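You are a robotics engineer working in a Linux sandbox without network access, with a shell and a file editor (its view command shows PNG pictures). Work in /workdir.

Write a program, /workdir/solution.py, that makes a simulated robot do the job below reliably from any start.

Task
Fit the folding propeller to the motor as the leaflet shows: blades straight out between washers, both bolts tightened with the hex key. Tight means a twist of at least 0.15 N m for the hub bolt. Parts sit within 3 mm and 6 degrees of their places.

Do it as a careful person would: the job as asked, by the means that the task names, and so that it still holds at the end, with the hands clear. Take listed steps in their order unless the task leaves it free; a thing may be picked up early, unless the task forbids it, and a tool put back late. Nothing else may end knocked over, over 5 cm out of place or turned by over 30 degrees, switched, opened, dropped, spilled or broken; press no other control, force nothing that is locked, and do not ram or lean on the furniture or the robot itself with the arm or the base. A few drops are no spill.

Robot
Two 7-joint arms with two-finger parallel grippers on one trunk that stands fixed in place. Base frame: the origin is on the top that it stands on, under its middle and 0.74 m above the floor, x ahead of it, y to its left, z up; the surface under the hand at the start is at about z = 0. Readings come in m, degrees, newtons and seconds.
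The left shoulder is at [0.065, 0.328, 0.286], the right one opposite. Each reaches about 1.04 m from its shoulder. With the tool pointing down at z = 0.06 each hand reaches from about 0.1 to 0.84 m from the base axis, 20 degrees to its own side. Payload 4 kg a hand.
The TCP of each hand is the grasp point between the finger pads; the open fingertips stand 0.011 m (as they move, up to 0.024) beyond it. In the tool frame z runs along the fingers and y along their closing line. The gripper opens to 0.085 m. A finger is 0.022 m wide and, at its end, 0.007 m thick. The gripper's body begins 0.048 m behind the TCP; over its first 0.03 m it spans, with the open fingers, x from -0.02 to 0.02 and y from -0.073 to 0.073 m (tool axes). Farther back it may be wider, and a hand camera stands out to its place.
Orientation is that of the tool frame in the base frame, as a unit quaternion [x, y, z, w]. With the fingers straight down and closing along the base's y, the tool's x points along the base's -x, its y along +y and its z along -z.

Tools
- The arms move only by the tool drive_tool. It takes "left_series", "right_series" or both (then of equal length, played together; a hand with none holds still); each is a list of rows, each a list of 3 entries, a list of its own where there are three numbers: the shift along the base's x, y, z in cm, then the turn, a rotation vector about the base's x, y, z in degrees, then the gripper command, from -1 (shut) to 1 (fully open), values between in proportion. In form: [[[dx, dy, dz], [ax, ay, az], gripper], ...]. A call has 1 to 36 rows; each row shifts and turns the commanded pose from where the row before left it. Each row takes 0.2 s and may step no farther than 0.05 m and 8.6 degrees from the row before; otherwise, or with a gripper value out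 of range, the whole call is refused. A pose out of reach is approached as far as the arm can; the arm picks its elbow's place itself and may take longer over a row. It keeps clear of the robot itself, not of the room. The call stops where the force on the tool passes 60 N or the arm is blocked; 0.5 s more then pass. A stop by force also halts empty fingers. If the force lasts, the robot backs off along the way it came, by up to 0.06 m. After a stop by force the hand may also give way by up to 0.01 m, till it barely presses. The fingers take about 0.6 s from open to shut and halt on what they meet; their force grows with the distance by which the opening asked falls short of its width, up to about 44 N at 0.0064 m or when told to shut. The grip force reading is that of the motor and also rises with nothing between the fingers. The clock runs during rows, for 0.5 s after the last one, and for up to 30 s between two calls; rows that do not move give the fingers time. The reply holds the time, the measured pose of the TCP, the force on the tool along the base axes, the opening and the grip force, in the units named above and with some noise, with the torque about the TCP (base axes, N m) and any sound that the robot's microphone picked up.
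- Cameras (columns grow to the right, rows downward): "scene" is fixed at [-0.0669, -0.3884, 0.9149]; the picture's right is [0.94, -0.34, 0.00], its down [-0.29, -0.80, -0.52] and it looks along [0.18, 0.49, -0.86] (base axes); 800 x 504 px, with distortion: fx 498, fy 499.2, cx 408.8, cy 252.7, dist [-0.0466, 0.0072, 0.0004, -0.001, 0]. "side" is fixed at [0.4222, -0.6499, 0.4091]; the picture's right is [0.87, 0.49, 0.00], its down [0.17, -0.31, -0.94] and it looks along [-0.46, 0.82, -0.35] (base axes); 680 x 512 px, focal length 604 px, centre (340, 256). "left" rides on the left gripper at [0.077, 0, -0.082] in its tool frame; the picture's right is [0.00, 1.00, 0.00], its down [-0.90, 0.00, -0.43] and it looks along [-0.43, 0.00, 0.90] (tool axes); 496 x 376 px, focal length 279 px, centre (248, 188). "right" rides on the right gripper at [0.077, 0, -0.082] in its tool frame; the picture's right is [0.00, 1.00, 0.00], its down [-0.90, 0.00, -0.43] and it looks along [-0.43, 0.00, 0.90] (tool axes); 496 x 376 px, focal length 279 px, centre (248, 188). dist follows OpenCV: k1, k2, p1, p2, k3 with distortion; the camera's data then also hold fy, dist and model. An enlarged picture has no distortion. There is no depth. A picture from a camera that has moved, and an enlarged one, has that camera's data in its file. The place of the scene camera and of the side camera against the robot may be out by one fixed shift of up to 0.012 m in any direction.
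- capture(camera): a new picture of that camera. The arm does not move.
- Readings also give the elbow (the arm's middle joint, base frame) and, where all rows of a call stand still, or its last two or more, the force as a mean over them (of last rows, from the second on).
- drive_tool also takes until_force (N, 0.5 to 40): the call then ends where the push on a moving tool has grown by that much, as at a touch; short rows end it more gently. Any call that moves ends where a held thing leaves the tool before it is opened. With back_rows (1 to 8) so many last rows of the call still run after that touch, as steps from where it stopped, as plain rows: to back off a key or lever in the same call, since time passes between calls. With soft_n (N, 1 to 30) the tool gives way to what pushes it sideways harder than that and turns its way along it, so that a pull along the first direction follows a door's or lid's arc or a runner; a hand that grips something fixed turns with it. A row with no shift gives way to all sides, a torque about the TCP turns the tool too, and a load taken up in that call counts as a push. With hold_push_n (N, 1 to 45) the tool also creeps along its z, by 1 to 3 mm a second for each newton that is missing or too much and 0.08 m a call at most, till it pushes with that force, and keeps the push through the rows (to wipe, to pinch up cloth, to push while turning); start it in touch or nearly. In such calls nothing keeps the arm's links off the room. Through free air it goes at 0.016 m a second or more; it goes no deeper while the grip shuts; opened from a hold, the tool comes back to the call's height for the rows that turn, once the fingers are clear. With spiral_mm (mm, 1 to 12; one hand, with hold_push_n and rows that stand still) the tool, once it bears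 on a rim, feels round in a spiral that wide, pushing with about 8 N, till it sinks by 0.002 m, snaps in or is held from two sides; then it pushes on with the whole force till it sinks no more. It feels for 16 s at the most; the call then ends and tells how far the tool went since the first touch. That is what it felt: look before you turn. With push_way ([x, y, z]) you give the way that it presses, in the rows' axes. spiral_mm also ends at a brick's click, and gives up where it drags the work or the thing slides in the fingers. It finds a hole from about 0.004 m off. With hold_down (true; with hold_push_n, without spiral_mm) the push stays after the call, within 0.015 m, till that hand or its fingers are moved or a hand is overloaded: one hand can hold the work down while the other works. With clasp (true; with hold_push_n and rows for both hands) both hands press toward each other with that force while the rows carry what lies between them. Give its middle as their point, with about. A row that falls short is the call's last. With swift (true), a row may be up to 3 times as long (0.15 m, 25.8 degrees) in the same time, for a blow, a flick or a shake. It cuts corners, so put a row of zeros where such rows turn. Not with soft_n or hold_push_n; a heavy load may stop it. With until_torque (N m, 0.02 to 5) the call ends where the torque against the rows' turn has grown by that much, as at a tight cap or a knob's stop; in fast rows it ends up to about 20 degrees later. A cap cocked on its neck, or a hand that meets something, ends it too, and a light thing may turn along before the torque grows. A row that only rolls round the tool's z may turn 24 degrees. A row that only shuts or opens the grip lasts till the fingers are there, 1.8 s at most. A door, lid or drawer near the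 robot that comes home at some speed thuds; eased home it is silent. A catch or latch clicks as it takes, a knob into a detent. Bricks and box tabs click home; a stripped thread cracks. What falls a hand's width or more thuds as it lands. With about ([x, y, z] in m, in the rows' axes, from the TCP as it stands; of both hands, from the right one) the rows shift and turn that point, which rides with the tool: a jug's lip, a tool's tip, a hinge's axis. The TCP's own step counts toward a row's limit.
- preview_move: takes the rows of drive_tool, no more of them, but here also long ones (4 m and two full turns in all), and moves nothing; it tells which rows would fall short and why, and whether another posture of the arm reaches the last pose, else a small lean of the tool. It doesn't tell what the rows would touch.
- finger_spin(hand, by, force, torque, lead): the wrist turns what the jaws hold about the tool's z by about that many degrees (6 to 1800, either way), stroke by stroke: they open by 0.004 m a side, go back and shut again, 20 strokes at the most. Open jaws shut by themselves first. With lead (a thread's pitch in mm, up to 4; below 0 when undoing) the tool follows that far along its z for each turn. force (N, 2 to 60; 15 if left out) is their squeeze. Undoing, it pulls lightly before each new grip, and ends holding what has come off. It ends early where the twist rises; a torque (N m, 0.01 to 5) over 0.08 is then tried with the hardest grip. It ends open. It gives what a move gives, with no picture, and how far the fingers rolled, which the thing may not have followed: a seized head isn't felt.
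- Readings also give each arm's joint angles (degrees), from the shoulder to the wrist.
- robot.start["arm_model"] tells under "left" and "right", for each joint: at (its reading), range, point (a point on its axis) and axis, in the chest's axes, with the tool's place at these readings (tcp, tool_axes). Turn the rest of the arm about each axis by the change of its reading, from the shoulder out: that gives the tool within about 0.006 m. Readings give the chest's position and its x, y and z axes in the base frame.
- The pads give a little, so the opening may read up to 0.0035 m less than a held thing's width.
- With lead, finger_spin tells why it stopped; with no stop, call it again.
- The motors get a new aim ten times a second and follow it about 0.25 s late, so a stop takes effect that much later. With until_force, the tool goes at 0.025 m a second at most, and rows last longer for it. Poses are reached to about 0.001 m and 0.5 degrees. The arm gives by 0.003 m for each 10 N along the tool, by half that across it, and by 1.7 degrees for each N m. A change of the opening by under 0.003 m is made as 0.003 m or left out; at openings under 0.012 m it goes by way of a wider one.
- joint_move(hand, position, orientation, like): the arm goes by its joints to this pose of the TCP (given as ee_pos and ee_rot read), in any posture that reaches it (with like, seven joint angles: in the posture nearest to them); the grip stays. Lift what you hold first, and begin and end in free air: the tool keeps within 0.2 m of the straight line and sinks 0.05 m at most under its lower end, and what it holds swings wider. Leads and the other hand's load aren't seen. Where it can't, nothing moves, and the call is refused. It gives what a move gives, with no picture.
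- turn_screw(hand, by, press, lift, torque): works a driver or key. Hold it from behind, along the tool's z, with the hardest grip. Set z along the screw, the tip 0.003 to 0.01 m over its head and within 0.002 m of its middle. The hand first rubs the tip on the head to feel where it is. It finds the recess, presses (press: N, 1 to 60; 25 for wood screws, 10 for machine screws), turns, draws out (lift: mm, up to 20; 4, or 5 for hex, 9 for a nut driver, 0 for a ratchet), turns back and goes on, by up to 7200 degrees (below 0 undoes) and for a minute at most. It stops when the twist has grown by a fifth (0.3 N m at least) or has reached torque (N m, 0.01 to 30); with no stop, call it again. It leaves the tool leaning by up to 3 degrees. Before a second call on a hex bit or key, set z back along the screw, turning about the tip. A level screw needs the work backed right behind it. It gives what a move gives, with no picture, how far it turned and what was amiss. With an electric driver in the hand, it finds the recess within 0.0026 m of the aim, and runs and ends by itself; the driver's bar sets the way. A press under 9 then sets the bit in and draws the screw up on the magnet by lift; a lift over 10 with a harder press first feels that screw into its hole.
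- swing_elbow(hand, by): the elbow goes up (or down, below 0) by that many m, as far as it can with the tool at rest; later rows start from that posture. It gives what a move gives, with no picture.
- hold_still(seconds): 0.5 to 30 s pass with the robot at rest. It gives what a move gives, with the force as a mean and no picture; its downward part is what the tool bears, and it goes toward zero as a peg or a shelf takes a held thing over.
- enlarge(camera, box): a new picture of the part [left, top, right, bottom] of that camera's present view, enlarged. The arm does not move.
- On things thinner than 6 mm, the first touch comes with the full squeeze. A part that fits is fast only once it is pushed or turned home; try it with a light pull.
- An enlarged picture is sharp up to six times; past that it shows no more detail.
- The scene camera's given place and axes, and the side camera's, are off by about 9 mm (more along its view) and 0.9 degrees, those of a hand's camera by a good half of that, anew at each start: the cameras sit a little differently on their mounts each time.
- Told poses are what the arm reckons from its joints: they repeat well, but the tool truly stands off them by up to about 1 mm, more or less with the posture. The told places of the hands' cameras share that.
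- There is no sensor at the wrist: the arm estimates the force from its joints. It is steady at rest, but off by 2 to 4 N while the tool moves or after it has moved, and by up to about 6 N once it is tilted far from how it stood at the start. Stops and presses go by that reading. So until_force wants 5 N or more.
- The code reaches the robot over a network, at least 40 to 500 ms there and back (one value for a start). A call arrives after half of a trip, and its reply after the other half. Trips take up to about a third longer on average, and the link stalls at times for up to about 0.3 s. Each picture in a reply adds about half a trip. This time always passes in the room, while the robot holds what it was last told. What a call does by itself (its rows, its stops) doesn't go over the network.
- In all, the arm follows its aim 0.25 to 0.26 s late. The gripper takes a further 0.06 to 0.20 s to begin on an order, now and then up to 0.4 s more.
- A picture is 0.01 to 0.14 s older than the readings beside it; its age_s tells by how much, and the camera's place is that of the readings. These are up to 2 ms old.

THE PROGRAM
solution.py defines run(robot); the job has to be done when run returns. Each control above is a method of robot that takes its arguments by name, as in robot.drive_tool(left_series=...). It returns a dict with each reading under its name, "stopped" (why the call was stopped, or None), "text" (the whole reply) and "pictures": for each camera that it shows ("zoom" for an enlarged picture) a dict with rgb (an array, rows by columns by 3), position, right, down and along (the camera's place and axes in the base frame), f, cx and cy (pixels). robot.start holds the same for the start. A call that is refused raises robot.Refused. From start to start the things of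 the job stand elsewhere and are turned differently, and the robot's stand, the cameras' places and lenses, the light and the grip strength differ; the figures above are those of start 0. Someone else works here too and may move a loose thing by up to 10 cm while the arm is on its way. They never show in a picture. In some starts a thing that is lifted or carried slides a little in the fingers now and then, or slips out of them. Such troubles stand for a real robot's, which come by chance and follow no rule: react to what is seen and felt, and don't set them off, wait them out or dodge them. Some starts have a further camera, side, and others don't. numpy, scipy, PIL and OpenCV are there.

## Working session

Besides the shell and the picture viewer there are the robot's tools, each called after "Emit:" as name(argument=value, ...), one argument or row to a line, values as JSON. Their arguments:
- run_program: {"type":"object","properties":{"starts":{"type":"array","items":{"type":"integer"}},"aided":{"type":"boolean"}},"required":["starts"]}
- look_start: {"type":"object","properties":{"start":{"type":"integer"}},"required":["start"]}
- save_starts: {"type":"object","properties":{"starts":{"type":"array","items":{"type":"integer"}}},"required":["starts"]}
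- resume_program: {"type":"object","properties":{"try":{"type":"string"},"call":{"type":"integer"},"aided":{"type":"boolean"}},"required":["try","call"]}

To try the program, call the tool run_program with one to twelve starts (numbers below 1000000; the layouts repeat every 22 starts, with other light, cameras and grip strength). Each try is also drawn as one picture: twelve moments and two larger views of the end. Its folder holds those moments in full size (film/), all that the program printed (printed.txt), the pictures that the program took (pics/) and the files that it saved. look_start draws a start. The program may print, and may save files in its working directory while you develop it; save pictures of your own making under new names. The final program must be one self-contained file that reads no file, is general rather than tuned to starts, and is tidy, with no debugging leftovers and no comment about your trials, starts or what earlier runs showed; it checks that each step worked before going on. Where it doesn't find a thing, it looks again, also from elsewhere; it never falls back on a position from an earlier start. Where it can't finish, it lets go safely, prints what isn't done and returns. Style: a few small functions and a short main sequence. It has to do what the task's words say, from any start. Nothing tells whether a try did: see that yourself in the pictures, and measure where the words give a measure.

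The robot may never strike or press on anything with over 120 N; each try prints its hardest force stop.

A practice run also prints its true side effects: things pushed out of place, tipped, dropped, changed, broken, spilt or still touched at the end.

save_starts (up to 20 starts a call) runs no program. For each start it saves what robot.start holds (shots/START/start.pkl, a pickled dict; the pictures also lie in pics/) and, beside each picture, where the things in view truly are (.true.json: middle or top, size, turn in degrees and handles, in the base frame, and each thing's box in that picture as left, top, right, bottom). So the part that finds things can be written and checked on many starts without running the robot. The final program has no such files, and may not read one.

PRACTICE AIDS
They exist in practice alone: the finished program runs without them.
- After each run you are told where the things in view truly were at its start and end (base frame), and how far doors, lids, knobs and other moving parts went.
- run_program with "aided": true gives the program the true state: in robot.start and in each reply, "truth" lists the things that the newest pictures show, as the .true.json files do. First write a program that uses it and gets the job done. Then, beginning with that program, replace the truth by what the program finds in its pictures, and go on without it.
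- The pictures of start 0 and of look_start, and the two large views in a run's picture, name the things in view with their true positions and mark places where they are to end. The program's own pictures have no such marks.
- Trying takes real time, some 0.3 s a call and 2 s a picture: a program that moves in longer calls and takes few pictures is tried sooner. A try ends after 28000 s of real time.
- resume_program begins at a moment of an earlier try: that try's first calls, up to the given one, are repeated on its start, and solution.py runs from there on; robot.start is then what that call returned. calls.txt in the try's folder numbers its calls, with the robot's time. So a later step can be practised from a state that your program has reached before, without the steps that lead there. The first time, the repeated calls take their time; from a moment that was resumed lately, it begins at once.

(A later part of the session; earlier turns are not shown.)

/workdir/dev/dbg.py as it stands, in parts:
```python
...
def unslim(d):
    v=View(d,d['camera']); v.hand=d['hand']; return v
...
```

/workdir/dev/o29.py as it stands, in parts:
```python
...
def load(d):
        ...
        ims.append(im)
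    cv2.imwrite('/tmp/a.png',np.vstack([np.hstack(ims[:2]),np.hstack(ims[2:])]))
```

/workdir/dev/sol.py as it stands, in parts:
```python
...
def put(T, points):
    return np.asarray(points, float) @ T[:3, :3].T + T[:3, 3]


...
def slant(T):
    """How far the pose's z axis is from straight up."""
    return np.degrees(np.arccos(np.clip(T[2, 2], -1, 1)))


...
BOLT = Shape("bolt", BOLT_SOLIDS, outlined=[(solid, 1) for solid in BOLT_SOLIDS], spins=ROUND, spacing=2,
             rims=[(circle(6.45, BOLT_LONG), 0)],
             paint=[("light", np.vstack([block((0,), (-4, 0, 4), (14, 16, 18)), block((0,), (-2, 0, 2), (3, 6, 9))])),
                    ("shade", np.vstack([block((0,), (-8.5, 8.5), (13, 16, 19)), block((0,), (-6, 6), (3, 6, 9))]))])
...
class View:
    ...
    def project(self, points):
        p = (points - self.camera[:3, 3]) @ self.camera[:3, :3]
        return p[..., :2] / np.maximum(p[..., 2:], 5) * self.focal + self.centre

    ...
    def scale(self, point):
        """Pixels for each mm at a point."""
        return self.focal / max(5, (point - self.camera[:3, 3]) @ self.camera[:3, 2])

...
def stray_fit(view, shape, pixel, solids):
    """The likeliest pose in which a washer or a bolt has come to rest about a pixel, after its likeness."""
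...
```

```bash
cd /workdir/dev; sed -n 1,240p src/f_planning.py; cat src/j_main.py
```

```text
# ---------------------------------------------------------------- planning

RISE = 60.0         # each pick and each placing begins this far above its pose
LOOKING = 46.0      # there the fingers open this wide, for the camera to see between them
TILTS = (0, 15, 25, 35, 45, -15, -30)
STEEP = (45, 50, 55)        # the tilts for a part that is to be turned over
TIP_IN_SIGHT = ((0, -15), (-10, -15), (-8, -8), (0, -25))       # place along the key's handle, and tilt

# in_hand: the part's pose in the tool's frame; drop: how far above its seat the part is let go;
# delve: how much further the fingertips feel for the ground, where the part is too thin to be caught above it
Grasp = namedtuple("Grasp", "in_hand width opening drop merit delve", defaults=[0])
Stop = namedtuple("Stop", "merit arm grasp pose posture")       # pose: the part's, turned as the hand meets it
Move = namedtuple("Move", "merit first second")                 # the stops at which a part is picked and set down


def finest(options):
    """The option of the highest merit, or None."""
    return max(filter(None, options), key=lambda option: option[0], default=None)


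def grasp(point, yaw, tilt, sink, width, merit=0.0, spare=12.0, drop=0.0, inward=None, part=at()):
    """Fingers either side of a point. Their lowest corner is sink below it, and inward from it along their tips."""
    sine, cosine = abs(np.sin(np.radians(tilt))), np.cos(np.radians(tilt))
    inward = inward or min(11.0, 0.5 * sink / max(sine, 1e-6))
    contact = (np.sign(tilt) * (inward - 11), 0, finger_reach(width) - (sink - inward * sine) / cosine)
    tool = at(*point, yaw) @ pointing_down(tilt) @ at(*np.negative(contact))
    merit -= abs(tilt - 25) / 8 + 4 * (tilt < 0) + max(10 - spare, 0) / 2
    return Grasp(inv(tool) @ part, width, width + spare, drop, merit)


def raising_grasps(height, yaw, width):
    """Slanted grasps of a bolt or the key, at a height on it, that clear the ground both while it lies and when it stands."""
    for tilt, spare in product((45, 50, 55, 60, -30, -35, -40, -45), (10, 6)):
        inward, merit = 22 - 5 / np.cos(np.radians(tilt)), -abs(abs(tilt - 10) - 45) / 3
        yield grasp((0, 0, height), yaw, tilt, inward * abs(np.sin(np.radians(tilt))), width, merit, spare, 1.5, inward)


def shifting_grasps():
    """Grasps of a lying bolt: across its head, end to end, and across its shank."""
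    for way, tilt, spare in product((0, 180), (*TILTS, 55), (10, 6)):
        inward = np.clip(90 / (abs(tilt) + 1), 3, 11)
        for skew in (0, -25, 25):
            yield grasp((6, 0, 13), way + skew, tilt, 11, 13, -abs(skew) / 4, spare + abs(skew) / 12, 0, inward, BOLT_LYING)
        yield grasp((0, 0, 13), way + 90, tilt, 11.5, BOLT_LONG, -2, spare, 0, inward, BOLT_LYING)
        if tilt == 0:
            yield grasp((-10.5, 0, 10.5), way, tilt, 8.5, 8, -2, spare, part=BOLT_LYING)


def grasps(shape, start, goal):
    """The ways to hold a part that is to go from one pose to another."""
    if shape is WASHER:
        on_peg = abs(start[2, 3] - PEGS[0][2, 3]) < 1 or slant(start) > 10
        return ([grasp((0, 0, WASHER_THICK), 0, tilt, 4.5, 30, drop=3) for tilt in TILTS if on_peg] +
                [grasp((0, 0, WASHER_THICK), 0, tilt, 1.9, 30, 2 * (tilt == 0) - 2, 7, 3, 0.5)._replace(delve=6)
                 for tilt in (0, 25, 35, 45, -30)])
    if shape is BLADE:
        if slant(goal) > 90:
            return [grasp((0, 0, ROOT_THICK), 180, tilt, 7, 32) for tilt in STEEP]
        by_root = [grasp((0, 0, ROOT_THICK), way + skew, tilt, 6, 32, -abs(skew) / 10, spare)
                   for way, skew, tilt, spare in product((0, 180), (0, -20, 20), TILTS, (12, 6))]
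        return by_root + [grasp((x, 0, 6), way, tilt, 12, 41, -2, drop=8)
                          for way, tilt, x in product((0, 180), TILTS, (75, 110)) if goal[2, 3] == 0]
    if shape is PLATE and slant(goal) > 90:
        return [grasp((-22, 0, PLATE_THICK), 180, tilt, 6.5, 34) for tilt in STEEP]
    if shape is PLATE:
        return [grasp((x, 0, PLATE_THICK), 0, tilt, 5, 34, -abs(x) / 8, spare)
                for x, tilt, spare in product((0, -18, 18), TILTS, (12, 6))]
    if slant(start) < 30 and shape is BOLT:
        return [grasp((0, 0, BOLT_LONG), 0, tilt, 7, 13) for tilt in TILTS]
    if slant(start) < 30:
        return [grasp((x, 0, KEY_LONG), 0, tilt, 20, 18, x / 5) for x, tilt in TIP_IN_SIGHT]
    if slant(goal) < 30:
        return list(raising_grasps(SHANK + 1.5, 0, 13) if shape is BOLT else raising_grasps(66, 90, 6.5))
    if shape is BOLT:
        return list(shifting_grasps())
    by_shaft = [grasp((x, 0, 10), way, tilt, 8, 6.5, x / 10, part=KEY_LYING) for x, way, tilt in product((-5, -35), (0, 180), TILTS)]
    return by_shaft + [grasp((28, y, 18), way, tilt, 12, 18, -3, part=KEY_LYING)
                       for y, way, tilt in product((-22, 22), (90, 270), (*TILTS, -45))]


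def effort(a, b):
    """What it takes from a merit to go from one posture to another."""
    return np.abs(a - b) @ (1, 1, 1, 1, 1, 1, 0.3) / 60


def postures_for(space, poses, gap):
    """The postures at poses[0] from which the hand can pass through all the poses, each after its merit.

    A merit is 0 at best. After setbacks, chance has a say in it, so that the next plan is another one.
    """
    chain, boxes = space.arm.chain, hand_boxes(gap)
    clearance = 9.0
    for T in poses[::-1]:
        clearance = min(clearance, space.for_hand(T, boxes) if T[2, 2] < 0 else 0)
        if clearance < 0.5:
            return []
    sequence = [chain.postures(T) for T in poses]
    if any(postures is None for postures in sequence):
        return []
    slack = np.min([chain.slack(postures) for postures in sequence], 0)
    jump = np.abs(np.diff(sequence, axis=0)).max((0, 2), initial=0)
    rows = np.flatnonzero((slack > 4) & (jump < 45))
    if len(rows) == 0:
        return []
    links = np.min([space.for_links(postures[rows], boxes) for postures in (sequence[0], sequence[-1])], 0)
    elbow = chain.forward(sequence[0])[1][:, 3, 2]
    merits = np.minimum(slack[rows] - 20, 0) / 4 + np.minimum(links - FAR, 0) / 5 + (elbow[rows] - elbow.max()) / 40
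    merits += np.sqrt(clearance) - 3 - 3 * (sequence[0][rows, 5] < 0) - 3 * (sequence[0][rows, 1] < 0)
    return list(zip(merits[links >= 2] - space.room.setbacks * DICE.random(), sequence[0][rows[links >= 2]]))


def way_on(shape, T, grip):
    """Where the hand can't just let go of a part at the pose T and rise: its poses before it opens, and after."""
    tool = T @ inv(grip.in_hand)
    if shape is BLADE and slant(T) > 90:        # the blade swings down about its tip, turning between the fingers
        swung = [T @ at(BLADE_LONG) @ pose(turn=(0, angle, 0)) @ at(-BLADE_LONG) for angle in (11, 22, 33, 44)]
        return [at(*(S - T)[:3, 3]) @ tool for S in swung], []
    if shape is KEY and slant(T) < 30 and grip.width < 10:      # the fingers are under its handle
        return [], [tool @ at(z=-back) for back in (35, 70)]
    return [], []


def stops_at(space, shape, T, grip):
    """Ways for a hand to meet a part at the pose T with this grasp. Those near one that has failed rank low."""
    def strain(turned):
        wrist = put(turned @ inv(grip.in_hand), (0, 0, -space.arm.chain.lengths[2]))
        return abs(norm(wrist - space.arm.chain.shoulder) - 420) + DICE.normal(0, 20 * space.room.setbacks)

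    def by_turn():
        turns, askew = [T @ at(yaw=spin) for spin in shape.spins], 0.13 if shape.spins is ROUND else 0.7
        failed = [miss.pose @ inv(miss.grasp.in_hand) for miss in space.room.misses]
        for turned in sorted((S for S in turns if abs(S[2, :3] @ grip.in_hand[1, :3]) < askew), key=strain):
            tools = [at(z=z) @ turned @ inv(grip.in_hand) for z in (RISE, RISE / 2, 0)]
            found = postures_for(space, sum(way_on(shape, turned, grip), tools), grip.opening)
            if found and space.for_hand(tools[0], hand_boxes(LOOKING)) > 0:
                doubt = 4 * sum(norm(step_between(tools[-1], S)) < 20 for S in failed)
                yield [Stop(merit + grip.merit - doubt, space.arm, grip, turned, posture) for merit, posture in found]
                if max(merit for merit, _ in found) - doubt > -1.5:
                    return

    case = (T.tobytes(), grip.in_hand.tobytes(), grip.opening)
    if case not in space.known:
        space.known[case] = sum(islice(by_turn(), 6), [])
    return space.known[case]


def best_move(spaces, shape, start, goal):
    """The best move of a part from one pose to another, by either arm, or None."""
    best, choices = None, product(spaces, grasps(shape, start, goal))
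    for space, grip in sorted(choices, key=lambda choice: (-choice[1].merit, -choice[0].arm.busy)):
        if best and 2 * grip.merit < best.merit + 6:
            break
        firsts = stops_at(space, shape, start, grip)
        for second in firsts and stops_at(space, shape, at(z=grip.drop) @ goal, grip):
            merits = [first.merit for first in firsts] - effort(np.array([first.posture for first in firsts]), second.posture)
            best = finest([best, Move(merits.max() + second.merit, firsts[merits.argmax()], second)])
    return best


def resting_places(room, thing):
    """Free places on the table where a part can be put down to be taken anew, the near and roomy ones first."""
    places = [at(*DICE.uniform((40, -850, 0, 0), (400, 850, 0, 360))) @ LYING.get(thing.shape, at()) for _ in range(6000)]
    places = [T for T in places if 40 < put(T, thing.shape.points[-1])[0] < 400]
    rooms, corners = room.room_round(thing, places), thing.shape.points[::40]
    merits = [min(free, 60) - distance(T, thing.pose) / 15 + DICE.normal(0, 15) for T, free in zip(places, rooms)]
    return [places[i] for i in np.argsort(merits)[::-1] if rooms[i] > 20 and min(map(room.from_edge, put(places[i], corners))) > 45][:60]


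def on_end(shape, place):
    """The pose in which a blade or the plate stands on its end, past the upright, and will fall on a place turned over."""
    T = place @ at(shape.points[:, 0].max()) @ pose(turn=(0, 68, 0)) @ at(-shape.points[:, 0].max()) @ pose(turn=(180, 0, 0))
    return at(z=-put(T, shape.points)[:, 2].min()) @ T


def plan_move(room, thing, goals):
    """A move that takes a part to the first of the goals that it can, or else to a place on the way. Or None."""
    def to_goal(start):
        return next(filter(None, (best_move(spaces, thing.shape, start, goal) for goal in goals)), None)

    spaces, relays = [Space(room, arm, without=thing) for arm in room.arms], []
    if (direct := to_goal(thing.pose)) or thing.shape in LYING and not thing.is_fallen():
        return direct
    for place in resting_places(room, thing):
        there = best_move(spaces, thing.shape, thing.pose, place)
        if onward := there and to_goal(place):
            relays.append(there._replace(merit=there.merit + onward.merit))
        if len(relays) == 4:
            break
    return finest(relays)


def open_shifts(room, thing):
    """The shifts by which a part can be dragged without meeting anything, those that end in the open first."""
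    points = put(thing.pose, thing.shape.points)
    balls = np.vstack([MAST, *(arm.chain.column() for arm in room.arms), *(t.balls(0) for t in room.things if t is not thing)])
    heights_over = balls[:, 2] - points[:, 2].min()
    low, high = balls[(heights_over > 1) & (heights_over - balls[:, 3] < np.ptp(points[:, 2]) + 5)], balls[heights_over > 15]

    def gap(shift, some):
        return (cdist(points[::5, :2] + shift[:2], some[:, :2]) - some[:, 3]).min(initial=150)

    shifts = [shift for shift in np.vstack([circle(length, 0, corners=16) for length in (25, 60)])
              if min(map(room.from_edge, points[::9] + shift)) > min(35, *map(room.from_edge, points[::9]))
              and min(gap(share * shift, low) for share in np.linspace(0.1, 1, 10)) > min(gap(0 * shift, low), 4) - 1]
    return sorted(shifts, key=lambda shift: DICE.normal(0, 3 * room.setbacks) - gap(shift, high))


def plan_drag(room, thing):
    """An arm, its posture, the pose in which its shut fingertips press on a part, and the shift that frees the part.

    The hand goes in by the way on which it comes out, so that it can reach under a blade.
    """
    top = thing.middle() * (1, 1, 0) + (0, 0, put(thing.pose, thing.shape.points)[:, 2].max())
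    tools = [inv(grasp(top, yaw, tilt, 0, 0).in_hand) for yaw, tilt in product(ROUND, (0, 20, 35, 45, 55))]
    tools += [at(*-13 * tool[:2, 2]) @ tool for tool in tools if thing.shape is WASHER]         # on its near edge
    spaces = [Space(room, arm, without=thing) for arm in room.arms]
    ways = [(space, tool) for space, tool in product(spaces, tools) if postures_for(space, [tool], 0)]
    for shift in open_shifts(room, thing):
        path = np.array([at(*shift[:2] * share, z) for share, z in ((1, RISE), (1, 25), (1, 0), (0.5, 0), (0, 6), (0, 0))])
        if best := finest((merit, space.arm, posture, tool, shift)
                          for space, tool in ways for merit, posture in postures_for(space, path @ tool, 0)):
            return best[1:]
    raise Lost(thing)       # it may not be there at all


def plan_swing(room, blade, goal):
    """An arm, its posture, and the tool poses in which it lifts a blade over its rest's lip and turns it about its post."""
    askew = heading((inv(goal) @ blade.pose)[:, 0])
    start = at(*(goal - blade.pose)[:3, 3]) @ blade.pose
    lift = 0 if any(bolt.firm for bolt in room.every(BOLT)) else 3.5
    raised = [goal @ at(yaw=yaw) @ pose(turn=(0, -lift, 0)) for yaw in np.linspace(askew, 0, int(abs(askew) / 6) + 2)]
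    spaces, options = [Space(room, arm, without=blade) for arm in room.arms], []
    for space, (x, chord), way, tilt in product(spaces, ((75, 41), (115, 41), (180, 31)), (0, 180), TILTS):
        grip = grasp((x, 0, 6), way, tilt, 15, chord)
        tools = [T @ inv(grip.in_hand) for T in (at(z=RISE) @ start, start, *raised, goal, at(z=RISE) @ goal)]
        options += [(merit + grip.merit, space.arm, posture, tools) for merit, posture in postures_for(space, tools, 60)]
    if not options:
        raise Trouble("neither arm can get at a blade")
    return finest(options)[1:]

# ---------------------------------------------------------------- main

Step = namedtuple("Step", "words work number shape base seat")
PLATE_STEP, KEY_STEP = 7, 10        # the key follows the nine parts


def stack():
    """The leaflet's parts in their order: each with the thing that it goes on, and its seat there."""
    z = BAR_TOP
    for shape, thick in ((WASHER, WASHER_THICK), (BLADE, ROOT_THICK), (WASHER, WASHER_THICK)):
        yield from ((shape, RIG, at(yaw=yaw) @ at(POST, 0, z)) for yaw in (0, 180))
        z += thick
    yield PLATE, RIG, at(z=z)
    yield from ((BOLT, PLATE, hole) for hole in HOLES)


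def fittings():
    return [Step(f"fit a {part[0].name}", fit_part, number, *part) for number, part in enumerate(stack(), 1)]


def open_steps(room):
    """What is still to do, in its order."""
    key = (KEY_STEP, KEY, TRAY, room.key_seat)
    steps = [step for step in [*fittings(), Step("put the key in its tube", fit_part, *key)]
             if all(thing.step != step.number for thing in room.things)]
    return steps + [Step("tighten a bolt", key_round, *key)] * (2 - sum(bolt.tight for bolt in room.every(BOLT)))


def find_again(room, thing):
    if thing.shape is LEAFLET:      # till it is seen, the arms keep clear of where it was
        views = [masked(room, arm.snap()) for arm in islice(outlooks(room), 4)]
        thing.pose = next(iter(find_leaflet(room, views)), thing.pose)
    else:
        room.things.remove(thing)
        search(room, thing.shape, thing.middle())


def inspect(room):
    """Looks whether the fitted plate, washers and blades are still in their seats, as far as they lie open."""
    for step in fittings()[PLATE_STEP - 1::-1]:
        for part in [thing for thing in room.things if thing.step == step.number and room.lies_open(thing)]:
            try:
                part.step = None
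                look_down_on(room, part)
                check_seat(room, part, step, FROM_AFAR)
            except Lost:
                find_again(room, part)


def work(room):
    """Takes step after step and tries again what fails. It looks the work over after a mishap, before the key and at the end."""
    fewest = np.inf
    while steps := open_steps(room):
        room.setbacks, fewest = room.setbacks + 1 if len(steps) >= fewest else 0, min(fewest, len(steps))
        if room.setbacks > 24:
            raise Trouble(f"it does not work to {steps[0].words}")
        lost = []
        try:
            steps[0].work(room, steps[0])
        except Lost as trouble:
            lost.append(trouble.thing)
        except Trouble as trouble:
            print(f"Trying again: {trouble}.")
            lost += room.every(LEAFLET) if isinstance(trouble, Bump) else []       # the one tall thing that is loose
        lost += [arm.part for arm in room.arms if arm.part]
        for arm in room.arms:
            let_go(arm)
        for thing in lost:
            find_again(room, thing)
        if lost or steps[0].number == KEY_STEP - 1 or not open_steps(room):
            inspect(room)


def get_ready(room):
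    for arm in room.arms:
        arm.rise_to(400)
    for arm in room.arms:
        arm.calibrate()
    survey(room)
    survey_tray(room)
    key = room.the(KEY)
    key.step, room.key_seat = KEY_STEP, at(z=TRAY_TOP, yaw=heading((inv(room.the(TRAY).pose) @ key.pose)[:, 0]))


def clear_away(room):
    """Puts down whatever is still in a hand, and parks the arms."""
    for arm in room.arms:
        let_go(arm)
    for arm in room.arms:
        try:
            if arm.busy:
                travel(room, arm, PARKED)
        except Trouble:
            arm.rise_to(300)


def run(robot):
    room = Room(robot)
    try:
        get_ready(room)
        work(room)
    except Trouble as trouble:
        print(f"Stopped: {trouble}. Not done: {', '.join(step.words for step in open_steps(room))}.")
    clear_away(room)
```

```bash
cd /workdir; ls runs | tail -8; ls runs/074_start45/dbg | sed -n 255,280p; cat dev/o4.py | head -60
```

```text
072_start17
073_start17
074_start32
074_start36
074_start39
074_start45
074_start51
074_start71
128_bolt.jpg
128_bolt.pkl
129_bolt.jpg
129_bolt.pkl
130_bolt.jpg
130_bolt.pkl
131_bolt.jpg
131_bolt.pkl
132_bolt.jpg
132_bolt.pkl
133_bolt.jpg
133_bolt.pkl
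134_bolt.jpg
134_bolt.pkl
135_bolt.jpg
135_bolt.pkl
136_bolt.jpg
136_bolt.pkl
137_bolt.jpg
137_bolt.pkl
138_bolt.jpg
138_bolt.pkl
139_bolt.jpg
139_bolt.pkl
140_bolt.jpg
140_bolt.pkl
import pickle,glob,re,sys,sol,dbg
from sol import *
rows=[]
for f in sorted(glob.glob('../runs/05[6-9]*/dbg/*_bolt.pkl')+glob.glob('../runs/06*/dbg/*_bolt.pkl')):
    d=pickle.load(open(f,'rb'))
    if 'pixel' not in d: continue
    v=dbg.unslim(d['view'])
    ts=[t for t in d['truth'] if 'bolt' in t['name'] and norm(v.project(1000*np.array(t['centre']))-d['pixel'])/v.scale(1000*np.array(t['centre']))<14]
    sure,T=stray_fit(v,BOLT,d['pixel'],d['solids'])
    if ts:
        t=ts[0]; e=norm(put(T,(0,0,10))-1000*np.array(t['centre']))
        rows.append((f[8:-9],v.focal,t['tilt'],slant(T),e,sure))
    else: rows.append((f[8:-9],v.focal,-1,slant(T),0,sure))
for big in (0,1):
    R=[r for r in rows if (r[1]>900)==big]
    good=[r for r in R if r[2]>=0]
    print('close' if big else 'far',len(good),'wrong slant',sum(abs(r[2]-r[3])>8 for r in good),'err>2.2',sum(r[4]>2.2 for r in good),'sure',np.percentile([r[5] for r in good],[0,10,50]).round(2),'false',np.sort([r[5] for r in R if r[2]<0])[::-1][:8].round(2))
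    if big or len(sys.argv)>1:
        for r in good:
            if abs(r[2]-r[3])>8 or r[4]>2.2 or r[5]<.62: print('  %s f%.0f true %.0f got %.0f err %.1f sure %.2f'%r)
```

```bash
cd /workdir/dev; cat src/c_pictures.py; cat ov.py
```

```text
# ---------------------------------------------------------------- pictures

Fit = namedtuple("Fit", "pose quality seen")    # quality: share of the edges in view that were found
HUES = {"red": (-14, 10, 0.55), "orange": (11, 33, 0.5), "yellow": (37, 60, 0.5), "green": (100, 160, 0.17),
        "blue": (205, 235, 0.45)}       # from, to, least saturation


class View:
    """One picture with the pose of its camera (x right, y down, z along the view)."""

    def __init__(self, picture, camera):
        self.rgb, self.camera = np.asarray(picture["rgb"]), camera
        self.focal, self.centre = picture["f"], np.array([picture["cx"], picture["cy"]]) - 0.5
        self.size = np.array(self.rgb.shape[1::-1])
        self.smooth = cv2.GaussianBlur(np.sqrt(self.rgb.astype(np.float32) * 255), (0, 0), 0.9)
        self.hand = []      # solids of the robot that stand in the way

    @cached_property
    def colours(self):
        """For each colour, the pixels that show it."""
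        hue, strength, value = cv2.split(cv2.cvtColor(cv2.blur(self.rgb, (2, 2)) / np.float32(255), cv2.COLOR_RGB2HSV))
        found = {name: ((hue - low) % 360 < high - low) & (strength > least) for name, (low, high, least) in HUES.items()}
        value /= np.median(value[found["green"]] if found["green"].any() else value) + 1e-3
        dim, paper = value < 0.75, (value > 1.3) & (strength < 0.35)
        found.update(dim=dim, dark=dim & (strength < 0.25) & ~found["green"], grey=~dim & (strength < 0.17), paper=paper, bare=~paper)
        return {name: pixels.astype(np.float32) for name, pixels in found.items()}

    def project(self, points):
        p = (points - self.camera[:3, 3]) @ self.camera[:3, :3]
        return p[..., :2] / np.maximum(p[..., 2:], 5) * self.focal + self.centre

    def ground(self, pixel, z):
        """The point at height z that a pixel shows."""
        ray = self.camera[:3, :3] @ np.r_[(pixel - self.centre) / self.focal, 1]
        return self.camera[:3, 3] + ray * (z - self.camera[2, 3]) / ray[2]

    def scale(self, point):
        """Pixels for each mm at a point."""
        return self.focal / max(5, (point - self.camera[:3, 3]) @ self.camera[:3, 2])

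    def sample(self, image, pixels):
        pixels = pixels.astype(np.float32)
        return cv2.remap(image, pixels[..., 0], pixels[..., 1], cv2.INTER_LINEAR, borderMode=cv2.BORDER_REPLICATE)

    def brightness(self, points):
        return self.sample(self.smooth, self.project(points)[None])[0].mean(1)

    def cover(self, solids, rim=3):
        """For each pixel, the top height of the solids that it shows, with a rim round them."""
        return cv2.dilate(heights(solids, self.project, self.size), np.ones((2 * rim + 1,) * 2, np.uint8))

    def shows(self, points, mask):
        """Which points are in the picture and not under something in the mask."""
        pixels = self.project(points)
        inside = ((pixels > 3) & (pixels < self.size - 4)).all(-1)
        column, row = np.moveaxis(np.where(inside[..., None], pixels, 0).astype(int), -1, 0)
        return inside & (mask[row, column] <= np.maximum(points[..., 2], 0))


def tints(rgb):
    """For each pixel, how much redder than blue it is, and how much greener than red."""
    red, green, blue = cv2.split(cv2.medianBlur(np.float32(rgb), 5) + 5)
    return np.dstack([(red - blue) / (red + blue), (green - red) / (green + red)])


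def cream_first(rgb, grey):
    """Dims all in a picture that lacks the cream tint by which a washer differs from bright metal. grey: the camera's own tints."""
    warm, green = np.moveaxis(tints(rgb) - grey, 2, 0)
    cream = np.interp(warm, (0.02, 0.055, 0.15, 0.2), (0, 1, 1, 0)) * np.interp(green, (-0.09, -0.06, 0.02, 0.05), (0, 1, 1, 0))
    return np.uint8(rgb * (0.4 + 0.6 * cream * (rgb.max(2) > 60))[..., None])


def along_loop(view, T, loop, polarity):
    """Rows of point, outward direction in the picture and polarity, every few pixels round a loop."""
    pixels = view.project(put(T, loop)).clip(-3000, 3000)
    sides = np.roll(pixels, -1, 0) - pixels
    lengths = norm(sides, axis=1) + 1e-9
    ends = np.cumsum(lengths)
    marks = np.arange(0.5, ends[-1], np.clip(ends[-1] / 60, 2, 5))
    i = np.searchsorted(ends, marks)
    share = 1 - (ends[i] - marks) / lengths[i]
    points = loop[i] + share[:, None] * (np.roll(loop, -1, 0)[i] - loop[i])
    way = np.sign(np.sum(pixels[:, 0] * sides[:, 1] - pixels[:, 1] * sides[:, 0]))
    return np.c_[points, way * sides[i, ::-1] * (1, -1) / lengths[i, None], np.full(len(i), polarity)]


def model_edges(view, shape, T, mask):
    """The edges of a shape at pose T that the view should show."""
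    facing = not shape.solids or T[:3, 2] @ (view.camera[:3, 3] - T[:3, 3]) > 0.25 * distance(view.camera, T)
    rows = [along_loop(view, T, loop, polarity) for loop, polarity in shape.rims if facing]
    hulls = [view.project(put(T, solid)).astype(np.float32) for solid, _ in shape.outlined]
    whole = view.cover(shape.placed(T), 0) if hulls else None
    for (solid, polarity), pixels in zip(shape.outlined, hulls):
        edge = along_loop(view, T, solid[cv2.convexHull(pixels, returnPoints=False)[:, 0]], polarity)
        if len(edge):
            beyond = view.project(put(T, edge[:, :3])) + 3 * edge[:, 3:5]
            rows.append(edge[view.sample(whole, beyond[None])[0] == 0])
    rows = np.vstack(rows + [np.zeros((0, 6))])
    return rows[view.shows(put(T, rows[:, :3]), mask)]


def contrast(change, polarity):
    """Edge strength from the colour change outward, counting only the right sense."""
    return norm(change, axis=-1) * (polarity * change.sum(-1) <= 0)


def nearest_edges(view, pixels, rows, span):
    """For each model point, the offset to the likeliest edge within span pixels, and its strength."""
    steps = np.arange(-span - 1.5, span + 1.6, 0.5)
    profile = view.sample(view.smooth, pixels[:, None] + steps[:, None] * rows[:, None, 3:5])
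    power = contrast(profile[:, 4:] - profile[:, :-4], rows[:, 5:]) / 2
    left, middle, right, steps = power[:, :-2], power[:, 1:-1], power[:, 2:], steps[3:-3]
    peak = (middle >= left) & (middle > right)
    best = np.argmax(peak * np.sqrt(middle) * np.exp(-0.5 * (steps / span) ** 2), 1)
    a, b, c, is_peak = (v[np.arange(len(best)), best] for v in (left, middle, right, peak))
    return steps[best] + 0.25 * (a - c) / np.minimum(a - 2 * b + c, -1e-6), b * is_peak


def slide(view, shape, T, mask, reach):
    """Slides a shape over the picture by up to reach mm. Gives its best score and pose."""
    rows = model_edges(view, shape, T, mask)
    if len(rows) < 12:
        return 0.0, T
    rows = rows[::len(rows) // 90 + 1]
    middle = put(T, rows[:, :3]).mean(0)
    span = reach * view.scale(middle)
    stride = max(1.0, span / 16)
    steps = np.arange(-int(span / stride), int(span / stride) + 1) * stride
    shifts = np.array(list(product(steps, steps)))
    pixels, across = view.project(put(T, rows[:, :3])) + shifts[:, None], rows[:, 3:5] * max(1.2, 0.75 * stride)
    change = view.sample(view.smooth, pixels + across) - view.sample(view.smooth, pixels - across)
    power = contrast(change, rows[:, 5])
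    scores = (power / (power + 25)).mean(1) * (1 - 0.15 * (norm(shifts, axis=1) / max(span, 1)) ** 2)
    best = np.argmax(scores)
    ray = middle - view.camera[:3, 3]
    sideways = view.camera[:3, :2] @ shifts[best] / view.scale(middle)
    if ray[2] < -0.5 * norm(ray):
        sideways -= ray * sideways[2] / ray[2]
    return scores[best], at(*sideways) @ T


def refine(sights, shape, T, doubt):
    """Pulls a pose onto the edges in one or more views, each with its mask. doubt: its uncertainty, as a step."""
    def offsets(s):
        return np.hstack([(view.project(put(nudged(T, s), rows[:, :3])) * rows[:, 3:5]).sum(1) for view, rows in edges])

    step, stiffness = np.zeros(6), np.diag(1 / np.square(doubt))
    for span in (6, 3, 2, None):
        S = nudged(T, step)
        edges = [(view, rows) for view, mask in sights if len(rows := model_edges(view, shape, S, mask)) >= 12]
        if not edges:
            return Fit(T, 0.0, 0)
        found, power = np.hstack([nearest_edges(view, view.project(put(S, rows[:, :3])), rows, span or 3) for view, rows in edges])
        if span is None:
            near = abs(found) < np.clip(0.3 * edges[0][0].scale(T[:3, 3]), 1.3, 2.5)
            return Fit(S, np.mean(near & (power > 2.5)), len(found))
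        wanted = offsets(step) + found
        for _ in range(5):
            error = offsets(step) - wanted
            slope = np.stack([(offsets(step + d) - wanted - error) / 0.01 for d in 0.01 * np.eye(6)], 1)
            weight = power / (power + 6) / (1 + (error / (0.25 * span)) ** 2) * min(1, 60 / len(found)) * 2
            step = step - np.linalg.solve(slope.T * weight @ slope + stiffness,
                                          slope.T * weight @ error + stiffness @ step)


def match(view, shape, guesses, reach, doubt, hidden=()):
    """The best fit of a shape within reach mm of any of the guessed poses."""
    mask = view.cover([*view.hand, *hidden])
    fits = (refine([(view, mask)], shape, slide(view, shape, T, mask, reach)[1], doubt) for T in guesses)
    return max(fits, key=lambda fit: fit.quality * min(fit.seen, 130))


def agreement(views, shape, poses):
    """For each of many poses, how well the colours in the views agree with the shape's paint."""
    shares, masks = [], [view.cover(view.hand, 5) for view in views]
    for colour, marks in shape.paint:
        points = marks @ poses[:, :3, :3].transpose(0, 2, 1) + poses[:, None, :3, 3]
        seen = np.array([view.shows(points, mask) for view, mask in zip(views, masks)])
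        right = np.array([view.sample(view.colours[colour], view.project(points)) for view in views])
        shares.append((seen * right).sum((0, 2)) / np.maximum(seen.sum((0, 2)), 0.5 * len(marks)))
    return np.mean(shares, 0)


def best_painted(views, shape, poses, spread):
    """The pose near any of the given ones, within a step of about the spread, that agrees best with the colours."""
    for scale in (1, 0.5, 0.25, 0.1):
        best = np.array(poses)[np.argsort(agreement(views, shape, np.array(poses)))[-20:]]
        poses = [nudged(T, DICE.normal(0, scale, 6) * spread) for T in best for _ in range(20)] + list(best)
    scores = agreement(views, shape, np.array(poses))
    return scores.max(), poses[np.argmax(scores)]


import sys,glob,lib
run=glob.glob('/workdir/runs/'+sys.argv[1])[0]
fs=[glob.glob(run+'/dbg/%03d_*.jpg'%int(n))[0] for n in sys.argv[2:]]
lib.mont(fs,3 if len(fs)>4 else 2,size=(660,500))
```

```bash
cd /workdir/dev; cat > o32.py <<'E'
import pickle,glob,re,sys,sol,dbg,cv2
from sol import *
out=[]
for f in sorted(glob.glob('../runs/0[5-7]*/dbg/*_bolt.pkl')):
    d=pickle.load(open(f,'rb'))
    if 'pixel' not in d: continue
    ups=[t for t in d['truth'] if 'bolt' in t['name'] and t['tilt']>150]
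    if not ups: continue
    v=dbg.unslim(d['view'])
    ts=[t for t in ups if norm(v.project(1000*np.array(t['centre']))-d['pixel'])/v.scale(1000*np.array(t['centre']))<14]
    if not ts: continue
    sure,T=stray_fit(v,BOLT,d['pixel'],d['solids'])
    t=ts[0]; e=norm(put(T,(0,0,10))-1000*np.array(t['centre']))
    print(f[8:-9],round(v.focal),t['tilt'],round(slant(T)),round(e,1),round(sure,2),t['centre'])
    p=d['pixel'].astype(int); r=int(22*v.scale(1000*np.array(t['centre'])))
    im=cv2.copyMakeBorder(v.rgb,r,r,r,r,cv2.BORDER_CONSTANT)[p[1]:p[1]+2*r,p[0]:p[0]+2*r]
    out.append(cv2.resize(im,(200,200),interpolation=cv2.INTER_CUBIC))
while len(out)%6: out.append(np.zeros((200,200,3),np.uint8))
cv2.imwrite('/tmp/a.png',np.vstack([np.hstack(out[i:i+6]) for i in range(0,len(out),6)])[:,:,::-1])
E
python3 o32.py
```

```text
066_start17/dbg/103 359 180 74 6.5 0.87 [0.158, 0.238, 0.085]
066_start17/dbg/107 1024 180 180 0.5 0.89 [0.158, 0.238, 0.085]
069_start25/dbg/244 492 180 74 10.0 0.73 [-0.038, -0.744, 0.01]
069_start25/dbg/245 1396 180 74 10.0 0.63 [-0.038, -0.744, 0.01]
069_start25/dbg/249 1080 180 74 11.5 0.73 [-0.038, -0.744, 0.01]
069_start35/dbg/157 487 180 180 0.2 0.93 [0.186, 0.008, 0.01]
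069_start35/dbg/158 1360 180 180 0.2 0.92 [0.186, 0.008, 0.01]
```

View /tmp/a.png

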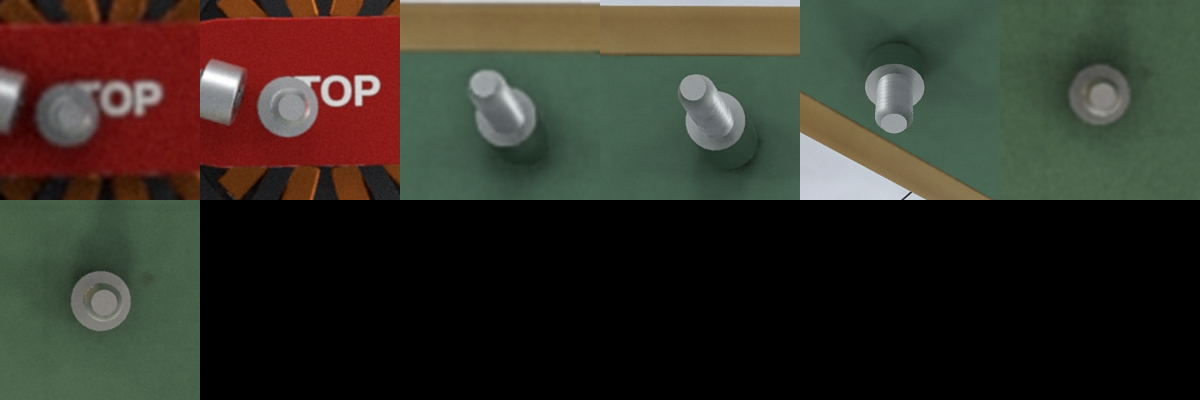

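```bash
cd /workdir/dev; grep -n "stray" dbg.py; python3 - <<'E'
import pickle
for n in (129,133,136):
    d=pickle.load(open(f'../runs/074_start45/dbg/{n}_bolt.pkl','rb')); print(n,d.keys(),[ (t['name'],t['centre'],t['tilt']) for t in d['truth'] if 'bolt' in t['name']])
E
```

```text
56:    _sf=sol.stray_fit
57:    def stray_fit(view,shape,pixel,solids):
60:            dump(view,shape,r[1],[],'like %.2f'%r[0],pixel=pixel,solids=solids,fit=r,truth=R[0].truth if R[0] else []); log('   #%d'%N[0],'stray',shape.name,'%.2f'%r[0],'f%.0f'%view.focal,r[1][:3,3].round(),'slant %.0f head %.0f'%(slant(r[1]),heading(r[1][:,2])),near_truth(shape,r[1]))
62:    sol.stray_fit=stray_fit
129 dict_keys(['view', 'hidden', 'shape', 'pixel', 'solids', 'fit', 'truth']) [('hub bolt', [0.197, 0.721, 0.01], 0), ('hub bolt', [0.145, 0.223, 0.078], 0)]
133 dict_keys(['view', 'hidden', 'shape', 'pixel', 'solids', 'fit', 'truth']) [('hub bolt', [0.197, 0.721, 0.01], 0), ('hub bolt', [0.145, 0.223, 0.078], 0)]
136 dict_keys(['view', 'hidden', 'shape', 'pixel', 'solids', 'fit', 'truth']) [('hub bolt', [0.197, 0.721, 0.01], 0), ('hub bolt', [0.145, 0.223, 0.078], 0)]
```

```bash
cd /workdir/dev; python3 - <<'E'
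import pickle,sol,dbg,cv2
from sol import *
out=[]
for n in (128,129,132,133,135,136):
    d=pickle.load(open(f'../runs/074_start45/dbg/{n}_bolt.pkl','rb'))
    if 'pixel' not in d: continue
    v=dbg.unslim(d['view']); c=np.array([197,721,10.]); p=v.project(c).astype(int); r=int(22*v.scale(c))
    print(n,v.focal,p,d['fit'][0],slant(d['fit'][1]),d['fit'][1][:3,3].round(1))
    im=cv2.copyMakeBorder(v.rgb,r,r,r,r,cv2.BORDER_CONSTANT)[p[1]:p[1]+2*r,p[0]:p[0]+2*r]
    if im.size: out.append(cv2.resize(im,(200,200),interpolation=cv2.INTER_CUBIC))
cv2.imwrite('/tmp/a.png',np.hstack(out)[:,:,::-1])
E
```

```text
128 281.4 [247 189] 0.652007520198822 74.49942265893667 [182.3 725.7   3.1]
129 1381.9 [254 206] 0.43736931681632996 179.99998691189785 [196.2 722.1  20. ]
132 491.8 [441 194] 0.5026051947256414 74.5004527808148 [ 69.8 633.5   8. ]
133 1378.4 [264 199] 0.43997347354888916 179.99998518758088 [196.2 722.1  20. ]
135 494.1 [252 338] 0.6730070300896962 74.49922258407261 [183.9 714.6   3.1]
136 1378.4 [262 199] 0.42652711272239685 179.99998691189785 [196.2 722.1  20. ]
```

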